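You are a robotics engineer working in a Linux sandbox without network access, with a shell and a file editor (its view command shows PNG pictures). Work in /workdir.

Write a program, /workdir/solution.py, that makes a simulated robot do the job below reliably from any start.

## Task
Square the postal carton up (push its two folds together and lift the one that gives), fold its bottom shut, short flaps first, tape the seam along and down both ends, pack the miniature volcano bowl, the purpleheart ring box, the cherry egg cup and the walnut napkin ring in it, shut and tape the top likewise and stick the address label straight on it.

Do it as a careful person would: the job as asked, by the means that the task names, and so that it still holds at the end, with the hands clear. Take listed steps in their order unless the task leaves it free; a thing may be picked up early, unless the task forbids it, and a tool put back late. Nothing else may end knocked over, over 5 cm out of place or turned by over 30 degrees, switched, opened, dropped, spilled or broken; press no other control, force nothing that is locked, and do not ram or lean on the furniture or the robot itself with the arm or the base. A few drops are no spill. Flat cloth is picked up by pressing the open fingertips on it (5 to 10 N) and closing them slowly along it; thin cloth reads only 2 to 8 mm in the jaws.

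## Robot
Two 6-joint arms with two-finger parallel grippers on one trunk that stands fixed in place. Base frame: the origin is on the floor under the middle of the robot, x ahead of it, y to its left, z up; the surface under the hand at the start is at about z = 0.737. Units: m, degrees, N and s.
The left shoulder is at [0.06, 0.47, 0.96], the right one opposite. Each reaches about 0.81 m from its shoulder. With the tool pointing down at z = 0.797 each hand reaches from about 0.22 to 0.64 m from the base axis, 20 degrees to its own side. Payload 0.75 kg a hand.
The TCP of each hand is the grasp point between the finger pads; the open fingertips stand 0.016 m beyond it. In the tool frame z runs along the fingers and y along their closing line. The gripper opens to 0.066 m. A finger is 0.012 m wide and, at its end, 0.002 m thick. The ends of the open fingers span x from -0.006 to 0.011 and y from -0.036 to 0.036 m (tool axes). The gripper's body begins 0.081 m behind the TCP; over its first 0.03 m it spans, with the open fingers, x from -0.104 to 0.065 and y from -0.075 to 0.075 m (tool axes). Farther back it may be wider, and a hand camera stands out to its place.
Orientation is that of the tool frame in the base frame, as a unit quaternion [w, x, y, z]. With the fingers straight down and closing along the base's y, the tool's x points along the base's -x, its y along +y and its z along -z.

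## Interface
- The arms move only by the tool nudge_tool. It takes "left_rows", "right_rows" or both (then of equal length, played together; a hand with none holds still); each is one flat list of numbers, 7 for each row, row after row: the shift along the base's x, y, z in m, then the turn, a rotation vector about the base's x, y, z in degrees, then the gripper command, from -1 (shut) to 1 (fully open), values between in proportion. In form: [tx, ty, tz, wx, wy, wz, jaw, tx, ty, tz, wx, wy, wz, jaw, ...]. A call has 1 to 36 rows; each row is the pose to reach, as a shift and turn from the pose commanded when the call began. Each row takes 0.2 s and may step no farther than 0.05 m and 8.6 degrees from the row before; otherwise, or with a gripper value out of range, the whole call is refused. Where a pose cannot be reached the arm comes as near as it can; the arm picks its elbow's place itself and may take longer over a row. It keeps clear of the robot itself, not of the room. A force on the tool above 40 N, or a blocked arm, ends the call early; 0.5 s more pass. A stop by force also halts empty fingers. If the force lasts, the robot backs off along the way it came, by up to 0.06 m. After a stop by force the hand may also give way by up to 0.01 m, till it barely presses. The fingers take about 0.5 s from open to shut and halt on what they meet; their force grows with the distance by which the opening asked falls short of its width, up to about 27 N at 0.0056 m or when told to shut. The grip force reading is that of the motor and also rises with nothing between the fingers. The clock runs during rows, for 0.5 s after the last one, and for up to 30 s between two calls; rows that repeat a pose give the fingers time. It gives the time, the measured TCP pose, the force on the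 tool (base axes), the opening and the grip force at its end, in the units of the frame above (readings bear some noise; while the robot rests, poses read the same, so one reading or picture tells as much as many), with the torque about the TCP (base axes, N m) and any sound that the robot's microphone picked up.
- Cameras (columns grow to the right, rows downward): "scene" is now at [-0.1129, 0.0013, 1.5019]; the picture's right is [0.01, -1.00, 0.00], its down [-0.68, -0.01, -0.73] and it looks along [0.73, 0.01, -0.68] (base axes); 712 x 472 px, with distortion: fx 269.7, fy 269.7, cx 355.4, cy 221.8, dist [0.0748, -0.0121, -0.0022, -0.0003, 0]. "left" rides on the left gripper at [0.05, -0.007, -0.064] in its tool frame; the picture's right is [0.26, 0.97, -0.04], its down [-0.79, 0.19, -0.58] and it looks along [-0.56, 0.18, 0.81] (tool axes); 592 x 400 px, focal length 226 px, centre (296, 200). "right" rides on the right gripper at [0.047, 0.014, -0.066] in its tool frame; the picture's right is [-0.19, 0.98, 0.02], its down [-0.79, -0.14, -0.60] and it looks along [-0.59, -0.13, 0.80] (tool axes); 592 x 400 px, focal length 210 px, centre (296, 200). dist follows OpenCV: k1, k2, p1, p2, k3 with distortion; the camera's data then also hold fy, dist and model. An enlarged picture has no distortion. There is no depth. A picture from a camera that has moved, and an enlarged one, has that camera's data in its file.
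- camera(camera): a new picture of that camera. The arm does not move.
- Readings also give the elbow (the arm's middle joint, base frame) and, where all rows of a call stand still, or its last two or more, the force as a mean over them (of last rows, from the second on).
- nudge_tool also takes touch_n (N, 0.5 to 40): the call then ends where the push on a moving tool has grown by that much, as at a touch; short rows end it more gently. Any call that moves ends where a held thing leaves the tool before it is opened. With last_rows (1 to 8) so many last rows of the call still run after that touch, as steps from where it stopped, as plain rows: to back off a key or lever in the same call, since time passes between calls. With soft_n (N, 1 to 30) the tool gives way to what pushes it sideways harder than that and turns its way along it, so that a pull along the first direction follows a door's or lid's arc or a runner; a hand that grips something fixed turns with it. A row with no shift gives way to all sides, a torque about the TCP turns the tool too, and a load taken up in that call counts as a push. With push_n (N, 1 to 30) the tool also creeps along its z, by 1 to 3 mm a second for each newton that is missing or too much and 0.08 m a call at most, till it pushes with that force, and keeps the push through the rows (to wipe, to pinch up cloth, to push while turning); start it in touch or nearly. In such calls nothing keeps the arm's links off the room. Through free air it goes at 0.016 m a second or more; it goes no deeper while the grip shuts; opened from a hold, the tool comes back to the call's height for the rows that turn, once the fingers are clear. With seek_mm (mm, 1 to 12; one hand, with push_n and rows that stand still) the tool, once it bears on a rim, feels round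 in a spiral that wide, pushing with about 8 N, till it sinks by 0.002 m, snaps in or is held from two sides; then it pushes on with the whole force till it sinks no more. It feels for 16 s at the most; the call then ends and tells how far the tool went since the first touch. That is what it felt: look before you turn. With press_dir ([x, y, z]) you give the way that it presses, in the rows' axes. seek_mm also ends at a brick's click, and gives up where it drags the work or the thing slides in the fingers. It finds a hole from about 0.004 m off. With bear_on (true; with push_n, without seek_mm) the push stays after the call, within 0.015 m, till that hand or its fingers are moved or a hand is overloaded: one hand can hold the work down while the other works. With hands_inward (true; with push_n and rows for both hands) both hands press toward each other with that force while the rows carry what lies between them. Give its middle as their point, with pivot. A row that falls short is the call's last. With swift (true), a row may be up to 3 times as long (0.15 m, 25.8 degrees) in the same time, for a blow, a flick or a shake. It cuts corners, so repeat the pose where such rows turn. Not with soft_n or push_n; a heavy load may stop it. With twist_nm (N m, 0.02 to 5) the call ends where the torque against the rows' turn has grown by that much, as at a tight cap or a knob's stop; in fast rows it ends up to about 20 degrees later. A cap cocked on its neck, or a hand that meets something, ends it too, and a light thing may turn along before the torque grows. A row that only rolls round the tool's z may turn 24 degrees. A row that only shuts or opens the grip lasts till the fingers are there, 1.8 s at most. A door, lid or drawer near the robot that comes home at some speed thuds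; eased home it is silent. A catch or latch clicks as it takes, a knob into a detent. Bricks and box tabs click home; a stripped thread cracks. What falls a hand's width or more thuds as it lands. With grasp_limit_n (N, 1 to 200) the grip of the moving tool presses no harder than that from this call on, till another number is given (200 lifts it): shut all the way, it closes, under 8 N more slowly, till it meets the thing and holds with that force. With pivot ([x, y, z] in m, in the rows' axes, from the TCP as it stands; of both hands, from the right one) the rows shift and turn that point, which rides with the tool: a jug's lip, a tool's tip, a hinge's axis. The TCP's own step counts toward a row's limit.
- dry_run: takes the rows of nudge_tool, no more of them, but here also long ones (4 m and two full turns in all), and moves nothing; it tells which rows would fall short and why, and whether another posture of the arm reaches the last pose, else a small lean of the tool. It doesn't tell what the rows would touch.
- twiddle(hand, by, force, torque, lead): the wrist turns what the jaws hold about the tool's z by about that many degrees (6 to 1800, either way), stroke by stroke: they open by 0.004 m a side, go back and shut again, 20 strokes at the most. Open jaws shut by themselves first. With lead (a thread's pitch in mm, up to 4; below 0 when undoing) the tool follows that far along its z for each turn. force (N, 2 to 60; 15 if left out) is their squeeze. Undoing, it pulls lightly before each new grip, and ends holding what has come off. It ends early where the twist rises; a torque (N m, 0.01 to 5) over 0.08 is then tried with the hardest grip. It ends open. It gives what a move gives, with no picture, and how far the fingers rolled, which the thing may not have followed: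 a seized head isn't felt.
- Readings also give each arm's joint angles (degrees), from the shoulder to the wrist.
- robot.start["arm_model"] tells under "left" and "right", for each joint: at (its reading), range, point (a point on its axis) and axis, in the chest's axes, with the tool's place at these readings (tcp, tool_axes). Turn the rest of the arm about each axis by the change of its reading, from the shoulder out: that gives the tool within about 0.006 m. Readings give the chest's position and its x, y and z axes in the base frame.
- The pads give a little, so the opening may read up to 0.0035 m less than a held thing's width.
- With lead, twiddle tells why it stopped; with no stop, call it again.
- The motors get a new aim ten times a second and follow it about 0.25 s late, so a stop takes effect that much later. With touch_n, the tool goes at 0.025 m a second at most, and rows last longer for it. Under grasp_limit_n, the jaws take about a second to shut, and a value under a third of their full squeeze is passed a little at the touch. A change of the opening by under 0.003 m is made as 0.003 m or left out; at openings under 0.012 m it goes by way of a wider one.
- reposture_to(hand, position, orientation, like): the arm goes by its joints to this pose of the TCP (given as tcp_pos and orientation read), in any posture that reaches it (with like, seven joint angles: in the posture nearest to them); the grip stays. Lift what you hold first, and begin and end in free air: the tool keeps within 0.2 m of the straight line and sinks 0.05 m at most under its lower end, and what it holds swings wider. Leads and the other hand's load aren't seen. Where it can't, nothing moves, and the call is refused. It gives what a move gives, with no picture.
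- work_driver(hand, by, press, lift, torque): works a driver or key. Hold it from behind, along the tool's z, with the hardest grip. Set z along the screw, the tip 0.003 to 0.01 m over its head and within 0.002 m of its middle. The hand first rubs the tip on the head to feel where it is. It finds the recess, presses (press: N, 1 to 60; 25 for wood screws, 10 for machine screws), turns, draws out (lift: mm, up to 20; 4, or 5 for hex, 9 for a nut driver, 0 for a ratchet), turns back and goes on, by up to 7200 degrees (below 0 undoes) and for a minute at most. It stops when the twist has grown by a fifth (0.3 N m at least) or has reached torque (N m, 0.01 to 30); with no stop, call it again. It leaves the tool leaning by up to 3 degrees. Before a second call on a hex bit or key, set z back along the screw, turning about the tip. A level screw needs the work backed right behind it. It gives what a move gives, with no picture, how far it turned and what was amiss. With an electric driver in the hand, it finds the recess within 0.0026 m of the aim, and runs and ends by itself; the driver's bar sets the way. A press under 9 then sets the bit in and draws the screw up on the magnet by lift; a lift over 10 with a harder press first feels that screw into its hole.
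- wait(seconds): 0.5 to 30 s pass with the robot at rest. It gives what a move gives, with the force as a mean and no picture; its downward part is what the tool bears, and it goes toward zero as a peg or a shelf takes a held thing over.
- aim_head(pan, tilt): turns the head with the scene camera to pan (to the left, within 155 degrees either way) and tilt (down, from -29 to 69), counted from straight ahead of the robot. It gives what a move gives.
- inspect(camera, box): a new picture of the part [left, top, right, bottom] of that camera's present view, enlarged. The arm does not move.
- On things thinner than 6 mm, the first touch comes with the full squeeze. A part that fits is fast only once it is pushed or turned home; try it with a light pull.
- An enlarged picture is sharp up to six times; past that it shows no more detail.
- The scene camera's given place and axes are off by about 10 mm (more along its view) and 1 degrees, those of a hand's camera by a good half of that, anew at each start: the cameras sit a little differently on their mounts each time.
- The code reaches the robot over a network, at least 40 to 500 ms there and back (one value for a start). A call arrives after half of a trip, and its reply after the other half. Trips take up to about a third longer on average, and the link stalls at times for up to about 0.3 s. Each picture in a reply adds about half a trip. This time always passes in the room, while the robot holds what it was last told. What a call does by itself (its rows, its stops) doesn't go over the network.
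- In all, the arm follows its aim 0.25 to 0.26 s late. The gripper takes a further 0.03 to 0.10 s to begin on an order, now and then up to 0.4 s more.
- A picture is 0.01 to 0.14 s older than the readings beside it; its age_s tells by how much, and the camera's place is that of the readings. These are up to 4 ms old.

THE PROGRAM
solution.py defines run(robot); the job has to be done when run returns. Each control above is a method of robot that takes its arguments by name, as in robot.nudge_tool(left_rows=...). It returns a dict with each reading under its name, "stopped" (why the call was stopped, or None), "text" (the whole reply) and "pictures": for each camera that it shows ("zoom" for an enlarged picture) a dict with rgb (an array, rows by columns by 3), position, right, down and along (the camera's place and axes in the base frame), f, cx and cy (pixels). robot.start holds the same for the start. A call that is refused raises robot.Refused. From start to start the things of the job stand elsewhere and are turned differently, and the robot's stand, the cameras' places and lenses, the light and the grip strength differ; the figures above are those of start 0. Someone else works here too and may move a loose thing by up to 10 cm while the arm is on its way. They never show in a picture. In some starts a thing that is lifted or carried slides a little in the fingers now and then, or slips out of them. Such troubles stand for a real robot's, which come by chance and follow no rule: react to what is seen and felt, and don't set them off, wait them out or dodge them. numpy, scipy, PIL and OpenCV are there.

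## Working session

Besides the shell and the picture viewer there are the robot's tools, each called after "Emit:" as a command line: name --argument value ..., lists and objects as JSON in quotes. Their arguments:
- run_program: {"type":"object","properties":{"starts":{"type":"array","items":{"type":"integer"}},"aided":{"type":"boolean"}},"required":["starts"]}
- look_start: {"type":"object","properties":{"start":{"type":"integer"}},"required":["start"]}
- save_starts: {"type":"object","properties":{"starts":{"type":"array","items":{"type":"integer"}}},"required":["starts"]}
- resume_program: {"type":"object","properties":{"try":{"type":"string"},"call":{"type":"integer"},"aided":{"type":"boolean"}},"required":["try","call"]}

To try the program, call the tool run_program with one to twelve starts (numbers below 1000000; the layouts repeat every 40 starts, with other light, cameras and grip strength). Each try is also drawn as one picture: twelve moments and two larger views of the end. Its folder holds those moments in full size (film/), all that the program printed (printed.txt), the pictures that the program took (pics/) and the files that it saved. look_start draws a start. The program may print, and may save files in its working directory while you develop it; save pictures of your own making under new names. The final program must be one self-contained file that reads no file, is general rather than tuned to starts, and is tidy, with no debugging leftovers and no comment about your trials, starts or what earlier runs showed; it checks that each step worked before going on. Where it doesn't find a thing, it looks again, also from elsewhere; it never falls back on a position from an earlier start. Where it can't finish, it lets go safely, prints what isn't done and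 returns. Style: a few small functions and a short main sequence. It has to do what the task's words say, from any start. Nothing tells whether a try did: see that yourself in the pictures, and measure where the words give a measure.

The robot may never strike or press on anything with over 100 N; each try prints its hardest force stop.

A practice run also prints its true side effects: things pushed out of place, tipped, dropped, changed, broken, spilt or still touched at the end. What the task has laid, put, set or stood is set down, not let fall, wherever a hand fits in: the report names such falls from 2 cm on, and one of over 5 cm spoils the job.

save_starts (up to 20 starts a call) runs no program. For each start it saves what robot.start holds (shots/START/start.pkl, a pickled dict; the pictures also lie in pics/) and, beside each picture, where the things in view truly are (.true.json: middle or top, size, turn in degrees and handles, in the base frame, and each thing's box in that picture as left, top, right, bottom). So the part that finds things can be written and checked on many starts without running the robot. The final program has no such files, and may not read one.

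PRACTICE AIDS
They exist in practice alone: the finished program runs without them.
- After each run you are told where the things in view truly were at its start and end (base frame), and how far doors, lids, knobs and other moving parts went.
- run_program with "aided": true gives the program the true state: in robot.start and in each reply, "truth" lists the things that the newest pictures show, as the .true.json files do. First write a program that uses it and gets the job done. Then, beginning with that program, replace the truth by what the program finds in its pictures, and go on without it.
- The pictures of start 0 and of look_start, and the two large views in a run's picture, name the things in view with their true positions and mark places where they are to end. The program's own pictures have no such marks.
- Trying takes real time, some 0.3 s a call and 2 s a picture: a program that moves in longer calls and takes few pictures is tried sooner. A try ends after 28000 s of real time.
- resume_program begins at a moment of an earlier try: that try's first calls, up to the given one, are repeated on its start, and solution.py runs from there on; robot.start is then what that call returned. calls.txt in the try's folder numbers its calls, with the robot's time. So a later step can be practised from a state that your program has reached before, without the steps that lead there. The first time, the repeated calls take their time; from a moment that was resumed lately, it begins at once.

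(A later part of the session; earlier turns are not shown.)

Emit:
run_program --starts '[37,231,237,235,230,200,202,212,216,207,219,238]' --aided true

```text
start 37: the program ran to its end; ended at 1383 s after 765 calls; force stops 0; side effects: none; picture: runs/107_start37/film.png
truly, at the start (base frame, m): postal carton middle [0.436, -0.135, 0.736], turned -83.0 degrees; miniature volcano bowl middle [0.504, 0.003, 0.746], turned -122.0 degrees; postal carton inside top [0.392, -0.14, 0.813], turned -83.0 degrees; purpleheart ring box middle [0.324, 0.14, 0.756], turned 10.0 degrees; cherry egg cup middle [0.514, 0.127, 0.756], turned 144.0 degrees; walnut napkin ring middle [0.384, 0.031, 0.751], turned -77.0 degrees; address label middle [0.606, 0.073, 0.81], turned -84.0 degrees; jaw screw middle [0.446, 0.222, 0.768], turned 178.0 degrees; jaw screw middle [0.492, 0.221, 0.768], turned 178.0 degrees; jaw screw middle [0.538, 0.219, 0.768], turned 178.0 degrees; screw rack middle [0.538, 0.219, 0.753], turned -92.0 degrees; jaw screw middle [0.584, 0.218, 0.768], turned 178.0 degrees; red hex key middle [0.638, 0.216, 0.791], turned -92.0 degrees; postal carton left bottom flap middle [0.349, -0.115, 0.743], turned to 0.0 degrees (shut 90.0, open 0.0); postal carton front bottom flap middle [0.348, -0.146, 0.736], turned to 0.0 degrees (shut 90.0, open 0.0); label feeder middle [0.632, 0.076, 0.772], turned -84.0 degrees
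truly, at the end (base frame, m): postal carton middle [0.431, -0.03, 0.787], turned -18.0 degrees; miniature volcano bowl middle [0.375, -0.063, 0.753], turned -77.0 degrees; postal carton inside top [0.408, -0.103, 0.742], turned -18.0 degrees; purpleheart ring box middle [0.434, -0.069, 0.762], turned -10.0 degrees; cherry egg cup middle [0.395, -0.117, 0.76], turned -87.0 degrees; walnut napkin ring middle [0.443, -0.124, 0.758], turned 105.0 degrees; address label middle [0.417, -0.079, 0.839], turned -106.0 degrees; dovetail jaw middle [0.377, 0.424, 0.748], turned 7.0 degrees; dovetail jaw middle [0.443, 0.542, 0.748], turned 24.0 degrees; red tape gun middle [0.47, -0.458, 0.763], turned -16.0 degrees; dovetail jaw middle [0.53, 0.49, 0.748], turned 96.0 degrees; jaw screw middle [0.446, 0.222, 0.768], turned 178.0 degrees; jaw screw middle [0.492, 0.221, 0.768], turned 178.0 degrees; postal carton back top flap middle [0.398, -0.141, 0.837], turned to 90.2 degrees (shut 90.0, open 0.0); dovetail jaw middle [0.578, 0.572, 0.748], turned 104.0 degrees; jaw screw middle [0.538, 0.219, 0.768], turned 178.0 degrees
truly, parts that move: postal carton left bottom flap turns from 90 (shut) to 0 (open) degrees: 0 at the start, 0 to 154.6 on the way, 89.7 at the end; postal carton front bottom flap turns from 90 (shut) to 0 (open) degrees: 0 at the start, -1.2 to 90.5 on the way, 90 at the end; postal carton back bottom flap turns from 90 (shut) to 0 (open) degrees: 0 at the start, -7.1 to 90.5 on the way, 90 at the end; postal carton back wall turns from 90 (shut) to 0 (open) degrees: 178 at the start, 45 to 178 on the way, 90.9 at the end; postal carton left wall turns from 90 (shut) to 0 (open) degrees: 2 at the start, 2 to 135 on the way, 89.1 at the end; postal carton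 left top flap turns from 90 (shut) to 0 (open) degrees: 0 at the start, 0 to 150.4 on the way, 90 at the end; postal carton front top flap turns from 90 (shut) to 0 (open) degrees: 0 at the start, -38.9 to 90.3 on the way, 90.3 at the end; postal carton back top flap turns from 90 (shut) to 0 (open) degrees: 0 at the start, -45.1 to 90.3 on the way, 90.2 at the end

start 231: the program ran to its end; ended at 1552 s after 886 calls; force stops 1, the hardest at 48 N; side effects: none; picture: runs/107_start231/film.png
truly, at the start (base frame, m): postal carton middle [0.377, -0.206, 0.735], turned -94.0 degrees; miniature volcano bowl middle [0.301, 0.038, 0.744], turned -71.0 degrees; postal carton inside top [0.332, -0.203, 0.811], turned -94.0 degrees; purpleheart ring box middle [0.28, -0.045, 0.753], turned -91.0 degrees; cherry egg cup middle [0.411, 0.037, 0.752], turned -131.0 degrees; walnut napkin ring middle [0.345, -0.028, 0.748], turned -82.0 degrees; address label middle [0.512, -0.016, 0.808], turned -94.0 degrees; jaw screw middle [0.37, 0.13, 0.767], turned -170.0 degrees; jaw screw middle [0.416, 0.138, 0.767], turned -170.0 degrees; postal carton back top flap middle [0.454, -0.362, 0.744], turned to 0.0 degrees (shut 90.0, open 0.0); postal carton back wall middle [0.366, -0.356, 0.744], turned to 178.0 degrees (shut 90.0, open 0.0); jaw screw middle [0.461, 0.146, 0.767], turned -170.0 degrees; screw rack middle [0.461, 0.146, 0.751], turned -80.0 degrees; postal carton back bottom flap middle [0.277, -0.349, 0.744], turned to 0.0 degrees (shut 90.0, open 0.0); jaw screw middle [0.506, 0.155, 0.767], turned -170.0 degrees; red hex key middle [0.559, 0.164, 0.79], turned -80.0 degrees
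truly, at the end (base frame, m): postal carton middle [0.418, -0.069, 0.785], turned -18.0 degrees; miniature volcano bowl middle [0.36, -0.102, 0.751], turned -70.0 degrees; postal carton inside top [0.394, -0.142, 0.741], turned -18.0 degrees; purpleheart ring box middle [0.421, -0.115, 0.759], turned 165.0 degrees; cherry egg cup middle [0.376, -0.167, 0.755], turned 77.0 degrees; walnut napkin ring middle [0.434, -0.197, 0.756], turned 72.0 degrees; address label middle [0.405, -0.117, 0.838], turned -108.0 degrees; dovetail jaw middle [0.323, 0.475, 0.746], turned 87.0 degrees; dovetail jaw middle [0.367, 0.42, 0.746], turned -13.0 degrees; dovetail jaw middle [0.454, 0.52, 0.746], turned 110.0 degrees; red tape gun middle [0.376, -0.568, 0.762], turned 17.0 degrees; dovetail jaw middle [0.556, 0.459, 0.746], turned 57.0 degrees; postal carton back top flap middle [0.385, -0.18, 0.836], turned to 90.2 degrees (shut 90.0, open 0.0); postal carton back wall middle [0.373, -0.216, 0.785], turned to 91.4 degrees (shut 90.0, open 0.0); postal carton right top flap middle [0.46, -0.165, 0.832], turned to 90.0 degrees (shut 90.0, open 0.0); jaw screw middle [0.37, 0.13, 0.767], turned -170.0 degrees
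truly, parts that move: postal carton back top flap turns from 90 (shut) to 0 (open) degrees: 0 at the start, -43.8 to 90.4 on the way, 90.2 at the end; postal carton back wall turns from 90 (shut) to 0 (open) degrees: 178 at the start, 45 to 178 on the way, 91.4 at the end; postal carton back bottom flap turns from 90 (shut) to 0 (open) degrees: 0 at the start, -11.1 to 90.5 on the way, 90 at the end; postal carton left top flap turns from 90 (shut) to 0 (open) degrees: 0 at the start, 0 to 152.4 on the way, 90.7 at the end; postal carton left wall turns from 90 (shut) to 0 (open) degrees: 2 at the start, 2 to 135 on the way, 88.6 at the end; postal carton front top flap turns from 90 (shut) to 0 (open) degrees: 0 at the start, -35.7 to 90.4 on the way, 90.3 at the end; postal carton left bottom flap turns from 90 (shut) to 0 (open) degrees: 0 at the start, 0 to 148.7 on the way, 89.7 at the end; postal carton front bottom flap turns from 90 (shut) to 0 (open) degrees: 0 at the start, -1.3 to 90.5 on the way, 90 at the end

start 237: the program ran to its end; ended at 877 s after 437 calls; force stops 3, the hardest at 46 N; side effects: none; picture: runs/107_start237/film.png
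truly, at the start (base frame, m): postal carton middle [0.436, -0.135, 0.736], turned -83.0 degrees; miniature volcano bowl middle [0.504, 0.003, 0.746], turned -122.0 degrees; postal carton inside top [0.392, -0.14, 0.813], turned -83.0 degrees; purpleheart ring box middle [0.324, 0.14, 0.756], turned 10.0 degrees; cherry egg cup middle [0.514, 0.127, 0.756], turned 144.0 degrees; walnut napkin ring middle [0.384, 0.031, 0.751], turned -77.0 degrees; address label middle [0.606, 0.074, 0.81], turned -84.0 degrees; postal carton left bottom flap middle [0.349, -0.115, 0.743], turned to 0.0 degrees (shut 90.0, open 0.0); postal carton front bottom flap middle [0.348, -0.145, 0.736], turned to 0.0 degrees (shut 90.0, open 0.0); postal carton left wall middle [0.433, -0.105, 0.743], turned to 2.0 degrees (shut 90.0, open 0.0); postal carton back bottom flap middle [0.366, -0.294, 0.745], turned to 0.0 degrees (shut 90.0, open 0.0); postal carton back wall middle [0.454, -0.284, 0.745], turned to 178.0 degrees (shut 90.0, open 0.0); postal carton left top flap middle [0.517, -0.095, 0.743], turned to 0.0 degrees (shut 90.0, open 0.0); postal carton front top flap middle [0.525, -0.124, 0.736], turned to 0.0 degrees (shut 90.0, open 0.0); jaw screw middle [0.446, 0.222, 0.768], turned 178.0 degrees; postal carton back top flap middle [0.542, -0.273, 0.745], turned to 0.0 degrees (shut 90.0, open 0.0)
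truly, at the end (base frame, m): postal carton middle [0.443, -0.005, 0.861], turned 160.0 degrees; miniature volcano bowl middle [0.472, 0.071, 0.746], turned -103.0 degrees; postal carton inside top [0.416, -0.077, 0.905], turned 160.0 degrees; purpleheart ring box middle [0.324, 0.14, 0.756], turned 10.0 degrees; cherry egg cup middle [0.514, 0.127, 0.756], turned 144.0 degrees; walnut napkin ring middle [0.318, 0.204, 0.751], turned -116.0 degrees; address label middle [0.606, 0.074, 0.81], turned -84.0 degrees; dovetail jaw middle [0.377, 0.424, 0.748], turned 7.0 degrees; dovetail jaw middle [0.442, 0.542, 0.748], turned 24.0 degrees; postal carton back bottom flap middle [0.387, -0.136, 0.948], turned to 17.9 degrees (shut 90.0, open 0.0); dovetail jaw middle [0.53, 0.49, 0.748], turned 96.0 degrees; jaw screw middle [0.446, 0.222, 0.768], turned 178.0 degrees; red tape gun middle [0.467, -0.45, 0.763], turned -15.0 degrees; jaw screw middle [0.492, 0.221, 0.768], turned 178.0 degrees; postal carton back wall middle [0.383, -0.147, 0.861], turned to 92.6 degrees (shut 90.0, open 0.0); postal carton left bottom flap middle [0.479, -0.099, 0.917], turned to 75.4 degrees (shut 90.0, open 0.0)
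truly, parts that move: postal carton left bottom flap turns from 90 (shut) to 0 (open) degrees: 0 at the start, 0 to 126.3 on the way, 75.4 at the end; postal carton front bottom flap turns from 90 (shut) to 0 (open) degrees: 0 at the start, -10.4 to 6.5 on the way, -0.9 at the end; postal carton left wall turns from 90 (shut) to 0 (open) degrees: 2 at the start, 2 to 135 on the way, 87.4 at the end; postal carton back bottom flap turns from 90 (shut) to 0 (open) degrees: 0 at the start, -9.5 to 33.6 on the way, 17.9 at the end; postal carton back wall turns from 90 (shut) to 0 (open) degrees: 178 at the start, 45 to 178 on the way, 92.6 at the end; postal carton left top flap turns from 90 (shut) to 0 (open) degrees: 0 at the start, 0 to 0.4 on the way, 0.2 at the end; postal carton front top flap turns from 90 (shut) to 0 (open) degrees: 0 at the start, -1.9 to 1.5 on the way, 1 at the end; postal carton back top flap turns from 90 (shut) to 0 (open) degrees: 0 at the start, 0 to 14.5 on the way, 2.3 at the end

start 235: the program ran to its end; ended at 1333 s after 725 calls; force stops 0; side effects: none; picture: runs/107_start235/film.png
truly, at the start (base frame, m): postal carton middle [0.379, -0.138, 0.737], turned -82.0 degrees; miniature volcano bowl middle [0.486, 0.12, 0.746], turned 51.0 degrees; postal carton inside top [0.334, -0.144, 0.813], turned -82.0 degrees; purpleheart ring box middle [0.399, 0.055, 0.754], turned 91.0 degrees; cherry egg cup middle [0.318, 0.171, 0.755], turned 85.0 degrees; walnut napkin ring middle [0.47, 0.049, 0.751], turned -162.0 degrees; address label middle [0.62, 0.034, 0.81], turned -68.0 degrees; postal carton left wall middle [0.375, -0.108, 0.743], turned to 2.0 degrees (shut 90.0, open 0.0); postal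 carton back wall middle [0.399, -0.287, 0.746], turned to 178.0 degrees (shut 90.0, open 0.0); postal carton left bottom flap middle [0.29, -0.12, 0.743], turned to 0.0 degrees (shut 90.0, open 0.0); postal carton front bottom flap middle [0.291, -0.15, 0.737], turned to 0.0 degrees (shut 90.0, open 0.0); postal carton left top flap middle [0.459, -0.097, 0.743], turned to 0.0 degrees (shut 90.0, open 0.0); postal carton front top flap middle [0.467, -0.126, 0.737], turned to 0.0 degrees (shut 90.0, open 0.0); postal carton back bottom flap middle [0.311, -0.298, 0.746], turned to 0.0 degrees (shut 90.0, open 0.0); postal carton back top flap middle [0.487, -0.275, 0.746], turned to 0.0 degrees (shut 90.0, open 0.0); red hex key middle [0.595, 0.223, 0.792], turned -122.0 degrees
truly, at the end (base frame, m): postal carton middle [0.425, -0.035, 0.787], turned -16.0 degrees; miniature volcano bowl middle [0.371, -0.074, 0.753], turned 110.0 degrees; postal carton inside top [0.404, -0.109, 0.743], turned -16.0 degrees; purpleheart ring box middle [0.43, -0.076, 0.76], turned 49.0 degrees; cherry egg cup middle [0.387, -0.132, 0.759], turned -129.0 degrees; walnut napkin ring middle [0.445, -0.153, 0.758], turned 70.0 degrees; address label middle [0.431, -0.088, 0.84], turned -108.0 degrees; dovetail jaw middle [0.448, 0.439, 0.748], turned 9.0 degrees; dovetail jaw middle [0.403, 0.61, 0.748], turned 114.0 degrees; red tape gun middle [0.421, -0.462, 0.764], turned 16.0 degrees; dovetail jaw middle [0.528, 0.554, 0.748], turned 65.0 degrees; screw rack middle [0.51, 0.276, 0.753], turned -122.0 degrees; postal carton back top flap middle [0.395, -0.147, 0.838], turned to 90.2 degrees (shut 90.0, open 0.0); red hex key middle [0.595, 0.223, 0.792], turned -122.0 degrees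; postal carton back wall middle [0.385, -0.184, 0.787], turned to 91.0 degrees (shut 90.0, open 0.0); postal carton right top flap middle [0.471, -0.129, 0.834], turned to 90.0 degrees (shut 90.0, open 0.0)
truly, parts that move: postal carton left wall turns from 90 (shut) to 0 (open) degrees: 2 at the start, 2 to 135 on the way, 89 at the end; postal carton back wall turns from 90 (shut) to 0 (open) degrees: 178 at the start, 45 to 178 on the way, 91 at the end; postal carton left bottom flap turns from 90 (shut) to 0 (open) degrees: 0 at the start, 0 to 155.8 on the way, 89.7 at the end; postal carton front bottom flap turns from 90 (shut) to 0 (open) degrees: 0 at the start, -1.1 to 90.4 on the way, 90 at the end; postal carton left top flap turns from 90 (shut) to 0 (open) degrees: 0 at the start, 0 to 150.5 on the way, 90 at the end; postal carton front top flap turns from 90 (shut) to 0 (open) degrees: 0 at the start, -32.6 to 90.3 on the way, 90.3 at the end; postal carton back bottom flap turns from 90 (shut) to 0 (open) degrees: 0 at the start, -10.3 to 90.4 on the way, 90 at the end; postal carton back top flap turns from 90 (shut) to 0 (open) degrees: 0 at the start, -41.3 to 90.3 on the way, 90.2 at the end

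start 230: the program ran to its end; ended at 1523 s after 719 calls; force stops 0; side effects: none; picture: runs/107_start230/film.png
truly, at the start (base frame, m): postal carton middle [0.46, -0.128, 0.747], turned -71.0 degrees; miniature volcano bowl middle [0.33, 0.091, 0.756], turned -70.0 degrees; postal carton inside top [0.418, -0.143, 0.824], turned -71.0 degrees; purpleheart ring box middle [0.308, -0.025, 0.766], turned -57.0 degrees; cherry egg cup middle [0.401, 0.139, 0.767], turned 81.0 degrees; walnut napkin ring middle [0.465, 0.08, 0.762], turned 94.0 degrees; address label middle [0.606, 0.092, 0.821], turned -58.0 degrees; jaw screw middle [0.352, 0.271, 0.779], turned -173.0 degrees; jaw screw middle [0.398, 0.276, 0.779], turned -173.0 degrees; postal carton back bottom flap middle [0.424, -0.299, 0.756], turned to 0.0 degrees (shut 90.0, open 0.0); screw rack middle [0.443, 0.282, 0.764], turned -83.0 degrees; postal carton front bottom flap middle [0.376, -0.157, 0.747], turned to 0.0 degrees (shut 90.0, open 0.0); postal carton left bottom flap middle [0.37, -0.127, 0.754], turned to 0.0 degrees (shut 90.0, open 0.0); postal carton left wall middle [0.451, -0.1, 0.754], turned to 2.0 degrees (shut 90.0, open 0.0); red hex key middle [0.543, 0.294, 0.802], turned -83.0 degrees; postal carton back wall middle [0.509, -0.27, 0.756], turned to 178.0 degrees (shut 90.0, open 0.0)
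truly, at the end (base frame, m): postal carton middle [0.438, -0.019, 0.798], turned -18.0 degrees; miniature volcano bowl middle [0.381, -0.049, 0.763], turned -66.0 degrees; postal carton inside top [0.415, -0.092, 0.753], turned -18.0 degrees; purpleheart ring box middle [0.443, -0.062, 0.772], turned -80.0 degrees; cherry egg cup middle [0.397, -0.116, 0.771], turned -140.0 degrees; walnut napkin ring middle [0.454, -0.142, 0.77], turned -59.0 degrees; address label middle [0.425, -0.066, 0.85], turned -104.0 degrees; dovetail jaw middle [0.358, 0.448, 0.759], turned 45.0 degrees; jaw screw middle [0.352, 0.271, 0.779], turned -173.0 degrees; dovetail jaw middle [0.342, 0.605, 0.759], turned 86.0 degrees; jaw screw middle [0.398, 0.276, 0.779], turned -173.0 degrees; dovetail jaw middle [0.443, 0.562, 0.759], turned 68.0 degrees; red hex key middle [0.543, 0.294, 0.802], turned -83.0 degrees; screw rack middle [0.443, 0.282, 0.764], turned -83.0 degrees; red tape gun middle [0.492, -0.453, 0.774], turned 7.0 degrees; postal carton back top flap middle [0.406, -0.13, 0.848], turned to 90.2 degrees (shut 90.0, open 0.0)
truly, parts that move: postal carton back bottom flap turns from 90 (shut) to 0 (open) degrees: 0 at the start, -9.8 to 90.3 on the way, 90 at the end; postal carton front bottom flap turns from 90 (shut) to 0 (open) degrees: 0 at the start, -1.1 to 90.4 on the way, 90 at the end; postal carton left bottom flap turns from 90 (shut) to 0 (open) degrees: 0 at the start, 0 to 155.1 on the way, 89.7 at the end; postal carton left wall turns from 90 (shut) to 0 (open) degrees: 2 at the start, 2 to 135 on the way, 88.7 at the end; postal carton back wall turns from 90 (shut) to 0 (open) degrees: 178 at the start, 45 to 178 on the way, 91.3 at the end; postal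 carton left top flap turns from 90 (shut) to 0 (open) degrees: 0 at the start, 0 to 156.6 on the way, 91.7 at the end; postal carton front top flap turns from 90 (shut) to 0 (open) degrees: 0 at the start, -44 to 90.5 on the way, 90.3 at the end; postal carton back top flap turns from 90 (shut) to 0 (open) degrees: 0 at the start, -47.8 to 90.4 on the way, 90.2 at the end

start 200: the program ran to its end; ended at 1413 s after 783 calls; force stops 0; side effects: none; picture: runs/107_start200/film.png
truly, at the start (base frame, m): miniature volcano bowl middle [0.357, 0.158, 0.747], turned 10.0 degrees; postal carton inside top [0.423, -0.11, 0.816], turned -94.0 degrees; purpleheart ring box middle [0.351, 0.088, 0.756], turned 14.0 degrees; cherry egg cup middle [0.471, 0.106, 0.757], turned 139.0 degrees; walnut napkin ring middle [0.294, -0.045, 0.753], turned 65.0 degrees; address label middle [0.606, 0.053, 0.812], turned -82.0 degrees; postal carton front bottom flap middle [0.379, -0.107, 0.739], turned to 0.0 degrees (shut 90.0, open 0.0); postal carton left bottom flap middle [0.384, -0.078, 0.745], turned to 0.0 degrees (shut 90.0, open 0.0); postal carton back bottom flap middle [0.369, -0.257, 0.748], turned to 0.0 degrees (shut 90.0, open 0.0); postal carton left wall middle [0.469, -0.083, 0.745], turned to 2.0 degrees (shut 90.0, open 0.0); postal carton back wall middle [0.458, -0.263, 0.748], turned to 178.0 degrees (shut 90.0, open 0.0); jaw screw middle [0.467, 0.237, 0.771], turned 157.0 degrees; postal carton left top flap middle [0.554, -0.088, 0.745], turned to 0.0 degrees (shut 90.0, open 0.0); postal carton front top flap middle [0.556, -0.119, 0.739], turned to 0.0 degrees (shut 90.0, open 0.0); jaw screw middle [0.509, 0.219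, 0.771], turned 157.0 degrees; postal carton back top flap middle [0.546, -0.268, 0.748], turned to 0.0 degrees (shut 90.0, open 0.0)
truly, at the end (base frame, m): postal carton middle [0.417, -0.034, 0.789], turned -16.0 degrees; miniature volcano bowl middle [0.358, -0.065, 0.755], turned 97.0 degrees; postal carton inside top [0.397, -0.108, 0.745], turned -16.0 degrees; purpleheart ring box middle [0.421, -0.079, 0.762], turned -9.0 degrees; cherry egg cup middle [0.38, -0.129, 0.761], turned -92.0 degrees; walnut napkin ring middle [0.437, -0.153, 0.76], turned -86.0 degrees; address label middle [0.405, -0.082, 0.842], turned -104.0 degrees; dovetail jaw middle [0.39, 0.498, 0.751], turned -13.0 degrees; dovetail jaw middle [0.344, 0.587, 0.751], turned 70.0 degrees; red tape gun middle [0.442, -0.452, 0.766], turned 3.0 degrees; dovetail jaw middle [0.489, 0.602, 0.751], turned 145.0 degrees; postal carton back top flap middle [0.39, -0.146, 0.84], turned to 90.2 degrees (shut 90.0, open 0.0); screw rack middle [0.509, 0.219, 0.756], turned -113.0 degrees; postal carton back wall middle [0.379, -0.183, 0.79], turned to 91.5 degrees (shut 90.0, open 0.0); postal carton right top flap middle [0.464, -0.127, 0.836], turned to 90.0 degrees (shut 90.0, open 0.0)
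truly, parts that move: postal carton front bottom flap turns from 90 (shut) to 0 (open) degrees: 0 at the start, -1.3 to 90.5 on the way, 90 at the end; postal carton left bottom flap turns from 90 (shut) to 0 (open) degrees: 0 at the start, 0 to 156.4 on the way, 89.7 at the end; postal carton back bottom flap turns from 90 (shut) to 0 (open) degrees: 0 at the start, -8.9 to 90.6 on the way, 90 at the end; postal carton left wall turns from 90 (shut) to 0 (open) degrees: 2 at the start, 2 to 135 on the way, 88.5 at the end; postal carton back wall turns from 90 (shut) to 0 (open) degrees: 178 at the start, 45 to 178 on the way, 91.5 at the end; postal carton left top flap turns from 90 (shut) to 0 (open) degrees: 0 at the start, 0 to 152 on the way, 90 at the end; postal carton front top flap turns from 90 (shut) to 0 (open) degrees: 0 at the start, -36.7 to 90.3 on the way, 90.3 at the end; postal carton back top flap turns from 90 (shut) to 0 (open) degrees: 0 at the start, -44.3 to 90.3 on the way, 90.2 at the end

start 202: the program ran to its end; ended at 1708 s after 783 calls; force stops 0; side effects: none; picture: runs/107_start202/film.png
truly, at the start (base frame, m): postal carton middle [0.393, -0.049, 0.733], turned -85.0 degrees; miniature volcano bowl middle [0.38, 0.093, 0.743], turned 91.0 degrees; postal carton inside top [0.348, -0.053, 0.81], turned -85.0 degrees; purpleheart ring box middle [0.287, 0.197, 0.753], turned 43.0 degrees; cherry egg cup middle [0.319, 0.107, 0.752], turned 112.0 degrees; walnut napkin ring middle [0.351, 0.182, 0.747], turned -61.0 degrees; address label middle [0.532, 0.149, 0.807], turned -113.0 degrees; postal carton back wall middle [0.405, -0.199, 0.742], turned to 178.0 degrees (shut 90.0, open 0.0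); postal carton back bottom flap middle [0.316, -0.206, 0.742], turned to 0.0 degrees (shut 90.0, open 0.0); postal carton back top flap middle [0.493, -0.192, 0.742], turned to 0.0 degrees (shut 90.0, open 0.0); jaw screw middle [0.333, 0.316, 0.766], turned -169.0 degrees; jaw screw middle [0.378, 0.324, 0.766], turned -169.0 degrees; postal carton left wall middle [0.39, -0.019, 0.74], turned to 2.0 degrees (shut 90.0, open 0.0); postal carton front bottom flap middle [0.304, -0.057, 0.733], turned to 0.0 degrees (shut 90.0, open 0.0); jaw screw middle [0.423, 0.333, 0.766], turned -169.0 degrees; postal carton left bottom flap middle [0.306, -0.026, 0.74], turned to 0.0 degrees (shut 90.0, open 0.0)
truly, at the end (base frame, m): postal carton middle [0.423, -0.021, 0.784], turned -15.0 degrees; miniature volcano bowl middle [0.365, -0.053, 0.75], turned 100.0 degrees; postal carton inside top [0.403, -0.095, 0.739], turned -15.0 degrees; purpleheart ring box middle [0.434, -0.065, 0.759], turned 16.0 degrees; cherry egg cup middle [0.389, -0.117, 0.758], turned -106.0 degrees; walnut napkin ring middle [0.442, -0.139, 0.754], turned 147.0 degrees; address label middle [0.413, -0.067, 0.836], turned -104.0 degrees; jaw screw middle [0.333, 0.316, 0.766], turned -169.0 degrees; jaw screw middle [0.378, 0.324, 0.766], turned -169.0 degrees; dovetail jaw middle [0.233, 0.522, 0.745], turned -37.0 degrees; jaw screw middle [0.423, 0.333, 0.766], turned -169.0 degrees; dovetail jaw middle [0.299, 0.586, 0.745], turned 103.0 degrees; red hex key middle [0.521, 0.351, 0.789], turned -79.0 degrees; screw rack middle [0.423, 0.333, 0.75], turned -79.0 degrees; dovetail jaw middle [0.48, 0.602, 0.745], turned 136.0 degrees; red tape gun middle [0.482, -0.389, 0.761], turned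 49.0 degrees
truly, parts that move: postal carton back wall turns from 90 (shut) to 0 (open) degrees: 178 at the start, 45 to 178 on the way, 91.5 at the end; postal carton back bottom flap turns from 90 (shut) to 0 (open) degrees: 0 at the start, -10.8 to 90.5 on the way, 90 at the end; postal carton back top flap turns from 90 (shut) to 0 (open) degrees: 0 at the start, -42.4 to 90.3 on the way, 90.1 at the end; postal carton left wall turns from 90 (shut) to 0 (open) degrees: 2 at the start, 2 to 135 on the way, 88.5 at the end; postal carton front bottom flap turns from 90 (shut) to 0 (open) degrees: 0 at the start, -1.4 to 90.5 on the way, 90 at the end; postal carton left bottom flap turns from 90 (shut) to 0 (open) degrees: 0 at the start, 0 to 154.7 on the way, 89.7 at the end; postal carton front top flap turns from 90 (shut) to 0 (open) degrees: 0 at the start, -36 to 90.3 on the way, 90.3 at the end; postal carton left top flap turns from 90 (shut) to 0 (open) degrees: 0 at the start, 0 to 152.2 on the way, 90 at the end

start 212: the program ran to its end; ended at 1245 s after 678 calls; force stops 0; side effects: none; picture: runs/107_start212/film.png
truly, at the start (base frame, m): postal carton middle [0.374, -0.116, 0.747], turned -87.0 degrees; miniature volcano bowl middle [0.457, 0.039, 0.755], turned -64.0 degrees; postal carton inside top [0.33, -0.118, 0.824], turned -87.0 degrees; purpleheart ring box middle [0.35, 0.042, 0.767], turned -95.0 degrees; cherry egg cup middle [0.45, 0.133, 0.766], turned 178.0 degrees; walnut napkin ring middle [0.377, 0.142, 0.761], turned 151.0 degrees; address label middle [0.548, 0.124, 0.82], turned -87.0 degrees; postal carton left wall middle [0.373, -0.086, 0.753], turned to 2.0 degrees (shut 90.0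, open 0.0); postal carton left bottom flap middle [0.288, -0.09, 0.753], turned to 0.0 degrees (shut 90.0, open 0.0); postal carton front bottom flap middle [0.285, -0.12, 0.747], turned to 0.0 degrees (shut 90.0, open 0.0); postal carton left top flap middle [0.457, -0.081, 0.753], turned to 0.0 degrees (shut 90.0, open 0.0); postal carton back wall middle [0.382, -0.265, 0.756], turned to 178.0 degrees (shut 90.0, open 0.0); postal carton back bottom flap middle [0.293, -0.27, 0.756], turned to 0.0 degrees (shut 90.0, open 0.0); postal carton front top flap middle [0.463, -0.111, 0.747], turned to 0.0 degrees (shut 90.0, open 0.0); jaw screw middle [0.362, 0.277, 0.779], turned 177.0 degrees; jaw screw middle [0.408, 0.275, 0.779], turned 177.0 degrees
truly, at the end (base frame, m): postal carton middle [0.447, -0.052, 0.797], turned -20.0 degrees; miniature volcano bowl middle [0.39, -0.08, 0.762], turned -72.0 degrees; postal carton inside top [0.421, -0.124, 0.753], turned -20.0 degrees; purpleheart ring box middle [0.453, -0.094, 0.773], turned -125.0 degrees; cherry egg cup middle [0.404, -0.147, 0.769], turned -24.0 degrees; walnut napkin ring middle [0.461, -0.175, 0.768], turned 8.0 degrees; address label middle [0.435, -0.096, 0.85], turned -110.0 degrees; dovetail jaw middle [0.351, 0.495, 0.759], turned 51.0 degrees; dovetail jaw middle [0.365, 0.572, 0.759], turned 75.0 degrees; jaw screw middle [0.362, 0.277, 0.779], turned 177.0 degrees; jaw screw middle [0.408, 0.275, 0.779], turned 177.0 degrees; jaw screw middle [0.454, 0.272, 0.779], turned 177.0 degrees; dovetail jaw middle [0.496, 0.53, 0.759], turned 75.0 degrees; screw rack middle [0.454, 0.272, 0.764], turned -93.0 degrees; red hex key middle [0.554, 0.267, 0.802], turned -93.0 degrees; jaw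 screw middle [0.5, 0.27, 0.779], turned 177.0 degrees
truly, parts that move: postal carton left wall turns from 90 (shut) to 0 (open) degrees: 2 at the start, 2 to 135 on the way, 88.5 at the end; postal carton left bottom flap turns from 90 (shut) to 0 (open) degrees: 0 at the start, 0 to 151.2 on the way, 89.7 at the end; postal carton front bottom flap turns from 90 (shut) to 0 (open) degrees: 0 at the start, -1.4 to 90.3 on the way, 90 at the end; postal carton left top flap turns from 90 (shut) to 0 (open) degrees: 0 at the start, 0 to 151.4 on the way, 90.2 at the end; postal carton back wall turns from 90 (shut) to 0 (open) degrees: 178 at the start, 45 to 178 on the way, 91.5 at the end; postal carton back bottom flap turns from 90 (shut) to 0 (open) degrees: 0 at the start, -9.6 to 90.4 on the way, 90 at the end; postal carton front top flap turns from 90 (shut) to 0 (open) degrees: 0 at the start, -38.1 to 90.3 on the way, 90.3 at the end; postal carton back top flap turns from 90 (shut) to 0 (open) degrees: 0 at the start, -44.4 to 90.3 on the way, 90.2 at the end

start 216: the program ran to its end; ended at 1266 s after 704 calls; force stops 0; side effects: none; picture: runs/107_start216/film.png
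truly, at the start (base frame, m): postal carton middle [0.426, -0.13, 0.75], turned -89.0 degrees; miniature volcano bowl middle [0.274, 0.127, 0.758], turned 46.0 degrees; postal carton inside top [0.382, -0.131, 0.827], turned -89.0 degrees; purpleheart ring box middle [0.451, 0.139, 0.769], turned -168.0 degrees; cherry egg cup middle [0.277, 0.029, 0.768], turned 65.0 degrees; walnut napkin ring middle [0.365, 0.15, 0.764], turned -89.0 degrees; address label middle [0.542, 0.073, 0.823], turned -89.0 degrees; jaw screw middle [0.38, 0.253, 0.782], turned -173.0 degrees; jaw screw middle [0.334, 0.248, 0.782], turned -173.0 degrees; jaw screw middle [0.425, 0.258, 0.782], turned -173.0 degrees; red hex key middle [0.525, 0.27, 0.805], turned -83.0 degrees; jaw screw middle [0.471, 0.264, 0.782], turned -173.0 degrees; screw rack middle [0.425, 0.258, 0.767], turned -83.0 degrees; label feeder middle [0.568, 0.074, 0.786], turned -89.0 degrees; postal carton left wall middle [0.426, -0.099, 0.756], turned to 2.0 degrees (shut 90.0, open 0.0); postal carton left bottom flap middle [0.341, -0.101, 0.756], turned to 0.0 degrees (shut 90.0, open 0.0)
truly, at the end (base frame, m): postal carton middle [0.432, -0.031, 0.8], turned -16.0 degrees; postal carton inside top [0.411, -0.105, 0.756], turned -16.0 degrees; purpleheart ring box middle [0.436, -0.073, 0.775], turned 157.0 degrees; walnut napkin ring middle [0.45, -0.154, 0.771], turned 122.0 degrees; address label middle [0.42, -0.077, 0.853], turned -106.0 degrees; dovetail jaw middle [0.274, 0.479, 0.762], turned -11.0 degrees; dovetail jaw middle [0.327, 0.593, 0.762], turned 92.0 degrees; jaw screw middle [0.334, 0.248, 0.782], turned -173.0 degrees; jaw screw middle [0.38, 0.253, 0.782], turned -173.0 degrees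; dovetail jaw middle [0.423, 0.579, 0.762], turned 117.0 degrees; jaw screw middle [0.425, 0.258, 0.782], turned -173.0 degrees; red hex key middle [0.525, 0.27, 0.805], turned -83.0 degrees; red tape gun middle [0.445, -0.474, 0.777], turned 41.0 degrees; screw rack middle [0.425, 0.258, 0.767], turned -83.0 degrees; jaw screw middle [0.471, 0.264, 0.782], turned -173.0 degrees; dovetail jaw middle [0.523, 0.591, 0.762], turned 67.0 degrees
truly, parts that move: postal carton left wall turns from 90 (shut) to 0 (open) degrees: 2 at the start, 2 to 135 on the way, 88.9 at the end; postal carton left bottom flap turns from 90 (shut) to 0 (open) degrees: 0 at the start, 0 to 153.4 on the way, 89.7 at the end; postal carton left top flap turns from 90 (shut) to 0 (open) degrees: 0 at the start, 0 to 151.4 on the way, 89.9 at the end; postal carton front top flap turns from 90 (shut) to 0 (open) degrees: 0 at the start, -38.8 to 90.3 on the way, 90.2 at the end; postal carton front bottom flap turns from 90 (shut) to 0 (open) degrees: 0 at the start, -1.3 to 90.5 on the way, 90 at the end; postal carton back wall turns from 90 (shut) to 0 (open) degrees: 178 at the start, 45 to 178 on the way, 91.1 at the end; postal carton back top flap turns from 90 (shut) to 0 (open) degrees: 0 at the start, -44.7 to 90.3 on the way, 90.1 at the end; postal carton back bottom flap turns from 90 (shut) to 0 (open) degrees: 0 at the start, -5.4 to 90.5 on the way, 90 at the end

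start 207: the program ran to its end; ended at 1289 s after 709 calls; force stops 0; side effects: none; picture: runs/107_start207/film.png
truly, at the start (base frame, m): postal carton middle [0.473, -0.124, 0.737], turned -75.0 degrees; miniature volcano bowl middle [0.461, 0.034, 0.746], turned -83.0 degrees; postal carton inside top [0.43, -0.135, 0.814], turned -75.0 degrees; purpleheart ring box middle [0.295, 0.096, 0.756], turned -143.0 degrees; cherry egg cup middle [0.355, 0.146, 0.755], turned -115.0 degrees; walnut napkin ring middle [0.392, 0.043, 0.751], turned 124.0 degrees; address label middle [0.576, 0.11, 0.81], turned -76.0 degrees; jaw screw middle [0.359, 0.239, 0.769], turned -163.0 degrees; postal carton back bottom flap middle [0.426, -0.291, 0.746], turned to 0.0 degrees (shut 90.0, open 0.0); jaw screw middle [0.403, 0.252, 0.769], turned -163.0 degrees; postal carton front bottom flap middle [0.387, -0.146, 0.737], turned to 0.0 degrees (shut 90.0, open 0.0); postal carton left bottom flap middle [0.384, -0.116, 0.743], turned to 0.0 degrees (shut 90.0, open 0.0); postal carton back wall middle [0.512, -0.268, 0.746], turned to 178.0 degrees (shut 90.0, open 0.0); postal carton left wall middle [0.466, -0.094, 0.743], turned to 2.0 degrees (shut 90.0, open 0.0); screw rack middle [0.446, 0.266, 0.754], turned -73.0 degrees; red hex key middle [0.542, 0.296, 0.792], turned -73.0 degrees
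truly, at the end (base frame, m): postal carton middle [0.431, -0.02, 0.788], turned -17.0 degrees; miniature volcano bowl middle [0.37, -0.047, 0.753], turned -58.0 degrees; postal carton inside top [0.409, -0.094, 0.743], turned -17.0 degrees; purpleheart ring box middle [0.43, -0.077, 0.758], turned -131.0 degrees; cherry egg cup middle [0.391, -0.117, 0.76], turned 20.0 degrees; walnut napkin ring middle [0.446, -0.147, 0.758], turned -36.0 degrees; address label middle [0.418, -0.069, 0.84], turned -106.0 degrees; dovetail jaw middle [0.33, 0.486, 0.749], turned 9.0 degrees; dovetail jaw middle [0.393, 0.541, 0.749], turned 160.0 degrees; dovetail jaw middle [0.298, 0.597, 0.749], turned 62.0 degrees; jaw screw middle [0.359, 0.239, 0.769], turned -163.0 degrees; jaw screw middle [0.403, 0.252, 0.769], turned -163.0 degrees; red hex key middle [0.542, 0.296, 0.792], turned -73.0 degrees; screw rack middle [0.446, 0.266, 0.754], turned -73.0 degrees; dovetail jaw middle [0.461, 0.627, 0.749], turned 57.0 degrees; red tape gun middle [0.557, -0.477, 0.764], turned 56.0 degrees
truly, parts that move: postal carton back bottom flap turns from 90 (shut) to 0 (open) degrees: 0 at the start, -9.8 to 90.5 on the way, 90 at the end; postal carton front bottom flap turns from 90 (shut) to 0 (open) degrees: 0 at the start, -1.3 to 90.5 on the way, 90 at the end; postal carton left bottom flap turns from 90 (shut) to 0 (open) degrees: 0 at the start, 0 to 154 on the way, 89.7 at the end; postal carton back wall turns from 90 (shut) to 0 (open) degrees: 178 at the start, 45 to 178 on the way, 91.4 at the end; postal carton left wall turns from 90 (shut) to 0 (open) degrees: 2 at the start, 2 to 135 on the way, 88.6 at the end; postal carton left top flap turns from 90 (shut) to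 0 (open) degrees: 0 at the start, 0 to 152.4 on the way, 90 at the end; postal carton front top flap turns from 90 (shut) to 0 (open) degrees: 0 at the start, -36.1 to 90.3 on the way, 90.3 at the end; postal carton back top flap turns from 90 (shut) to 0 (open) degrees: 0 at the start, -47 to 90.3 on the way, 90.2 at the end

start 219: the program ran to its end; ended at 1379 s after 677 calls; force stops 0; side effects: none; picture: runs/107_start219/film.png
truly, at the start (base frame, m): postal carton middle [0.342, -0.149, 0.735], turned -85.0 degrees; miniature volcano bowl middle [0.485, 0.081, 0.744], turned -26.0 degrees; postal carton inside top [0.297, -0.152, 0.812], turned -85.0 degrees; purpleheart ring box middle [0.366, 0.071, 0.756], turned -64.0 degrees; cherry egg cup middle [0.294, 0.213, 0.754], turned 171.0 degrees; walnut napkin ring middle [0.43, 0.027, 0.749], turned 172.0 degrees; address label middle [0.578, 0.01, 0.809], turned -115.0 degrees; jaw screw middle [0.377, 0.201, 0.767], turned -168.0 degrees; jaw screw middle [0.421, 0.211, 0.767], turned -168.0 degrees; jaw screw middle [0.466, 0.221, 0.767], turned -168.0 degrees; postal carton left wall middle [0.339, -0.118, 0.742], turned to 2.0 degrees (shut 90.0, open 0.0); screw rack middle [0.466, 0.221, 0.752], turned -78.0 degrees; postal carton left bottom flap middle [0.255, -0.126, 0.742], turned to 0.0 degrees (shut 90.0, open 0.0); red hex key middle [0.564, 0.242, 0.79], turned -78.0 degrees; postal carton front bottom flap middle [0.253, -0.156, 0.735], turned to 0.0 degrees (shut 90.0, open 0.0); jaw screw middle [0.511, 0.23, 0.767], turned -168.0 degrees
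truly, at the end (base frame, m): postal carton middle [0.426, -0.02, 0.786], turned -16.0 degrees; miniature volcano bowl middle [0.371, -0.059, 0.751], turned -55.0 degrees; postal carton inside top [0.405, -0.094, 0.741], turned -16.0 degrees; purpleheart ring box middle [0.428, -0.067, 0.761], turned -86.0 degrees; cherry egg cup middle [0.386, -0.119, 0.76], turned -58.0 degrees; walnut napkin ring middle [0.443, -0.145, 0.756], turned 34.0 degrees; address label middle [0.417, -0.067, 0.838], turned -105.0 degrees; dovetail jaw middle [0.33, 0.5, 0.747], turned 87.0 degrees; dovetail jaw middle [0.361, 0.381, 0.747], turned 26.0 degrees; dovetail jaw middle [0.456, 0.497, 0.747], turned 69.0 degrees; jaw screw middle [0.377, 0.201, 0.767], turned -168.0 degrees; red tape gun middle [0.456, -0.517, 0.762], turned 23.0 degrees; jaw screw middle [0.421, 0.211, 0.767], turned -168.0 degrees; dovetail jaw middle [0.544, 0.487, 0.747], turned 34.0 degrees; jaw screw middle [0.466, 0.221, 0.767], turned -168.0 degrees; red hex key middle [0.564, 0.242, 0.79], turned -78.0 degrees
truly, parts that move: postal carton left wall turns from 90 (shut) to 0 (open) degrees: 2 at the start, 2 to 135 on the way, 88.5 at the end; postal carton left bottom flap turns from 90 (shut) to 0 (open) degrees: 0 at the start, 0 to 155.5 on the way, 89.7 at the end; postal carton front bottom flap turns from 90 (shut) to 0 (open) degrees: 0 at the start, -1.3 to 90.5 on the way, 90 at the end; postal carton left top flap turns from 90 (shut) to 0 (open) degrees: 0 at the start, 0 to 153 on the way, 90 at the end; postal carton front top flap turns from 90 (shut) to 0 (open) degrees: 0 at the start, -37.8 to 90.3 on the way, 90.3 at the end; postal carton back top flap turns from 90 (shut)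 to 0 (open) degrees: 0 at the start, -45 to 90.3 on the way, 90.1 at the end; postal carton back wall turns from 90 (shut) to 0 (open) degrees: 178 at the start, 45 to 178 on the way, 91.5 at the end; postal carton back bottom flap turns from 90 (shut) to 0 (open) degrees: 0 at the start, -11.2 to 90.5 on the way, 90 at the end

start 238: the program ran to its end; ended at 1326 s after 733 calls; force stops 0; side effects: none; picture: runs/107_start238/film.png
truly, at the start (base frame, m): postal carton middle [0.45, -0.13, 0.739], turned -67.0 degrees; miniature volcano bowl middle [0.315, 0.2, 0.749], turned 156.0 degrees; postal carton inside top [0.409, -0.147, 0.816], turned -67.0 degrees; purpleheart ring box middle [0.496, 0.18, 0.76], turned 62.0 degrees; cherry egg cup middle [0.384, 0.042, 0.757], turned 163.0 degrees; walnut napkin ring middle [0.419, 0.105, 0.753], turned 177.0 degrees; address label middle [0.625, 0.103, 0.813], turned -121.0 degrees; postal carton left bottom flap middle [0.36, -0.135, 0.746], turned to 0.0 degrees (shut 90.0, open 0.0); postal carton front bottom flap middle [0.368, -0.164, 0.739], turned to 0.0 degrees (shut 90.0, open 0.0); postal carton left wall middle [0.439, -0.102, 0.746], turned to 2.0 degrees (shut 90.0, open 0.0); postal carton back bottom flap middle [0.427, -0.302, 0.748], turned to 0.0 degrees (shut 90.0, open 0.0); postal carton back wall middle [0.508, -0.268, 0.748], turned to 178.0 degrees (shut 90.0, open 0.0); postal carton left top flap middle [0.517, -0.069, 0.746], turned to 0.0 degrees (shut 90.0, open 0.0); postal carton front top flap middle [0.532, -0.095, 0.739], turned to 0.0 degrees (shut 90.0, open 0.0); postal carton back top flap middle [0.59, -0.233, 0.748], turned to 0.0 degrees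 (shut 90.0, open 0.0); red hex key middle [0.561, 0.307, 0.795], turned -107.0 degrees
truly, at the end (base frame, m): postal carton middle [0.422, -0.032, 0.79], turned -19.0 degrees; miniature volcano bowl middle [0.365, -0.06, 0.756], turned 110.0 degrees; postal carton inside top [0.397, -0.105, 0.745], turned -19.0 degrees; purpleheart ring box middle [0.428, -0.075, 0.765], turned 45.0 degrees; cherry egg cup middle [0.379, -0.129, 0.762], turned -46.0 degrees; walnut napkin ring middle [0.436, -0.158, 0.76], turned 39.0 degrees; address label middle [0.411, -0.076, 0.842], turned -105.0 degrees; dovetail jaw middle [0.407, 0.466, 0.751], turned -39.0 degrees; screw rack middle [0.466, 0.335, 0.756], turned -107.0 degrees; dovetail jaw middle [0.336, 0.648, 0.751], turned 95.0 degrees; red hex key middle [0.561, 0.307, 0.795], turned -107.0 degrees; red tape gun middle [0.564, -0.417, 0.767], turned 8.0 degrees; dovetail jaw middle [0.502, 0.659, 0.751], turned 133.0 degrees; postal carton back top flap middle [0.39, -0.143, 0.841], turned to 90.2 degrees (shut 90.0, open 0.0); postal carton back wall middle [0.377, -0.179, 0.79], turned to 92.0 degrees (shut 90.0, open 0.0); postal carton right top flap middle [0.464, -0.129, 0.837], turned to 90.0 degrees (shut 90.0, open 0.0)
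truly, parts that move: postal carton left bottom flap turns from 90 (shut) to 0 (open) degrees: 0 at the start, 0 to 151.4 on the way, 89.7 at the end; postal carton front bottom flap turns from 90 (shut) to 0 (open) degrees: 0 at the start, -1.4 to 90.5 on the way, 90 at the end; postal carton left wall turns from 90 (shut) to 0 (open) degrees: 2 at the start, 2 to 135 on the way, 88 at the end; postal carton back bottom flap turns from 90 (shut) to 0 (open) degrees: 0 at the start, -11.5 to 90.5 on the way, 90 at the end; postal carton back wall turns from 90 (shut) to 0 (open) degrees: 178 at the start, 45 to 178 on the way, 92 at the end; postal carton left top flap turns from 90 (shut) to 0 (open) degrees: 0 at the start, 0 to 148.2 on the way, 90 at the end; postal carton front top flap turns from 90 (shut) to 0 (open) degrees: 0 at the start, -37.9 to 90.3 on the way, 90.3 at the end; postal carton back top flap turns from 90 (shut) to 0 (open) degrees: 0 at the start, -45.8 to 90.3 on the way, 90.2 at the end
```

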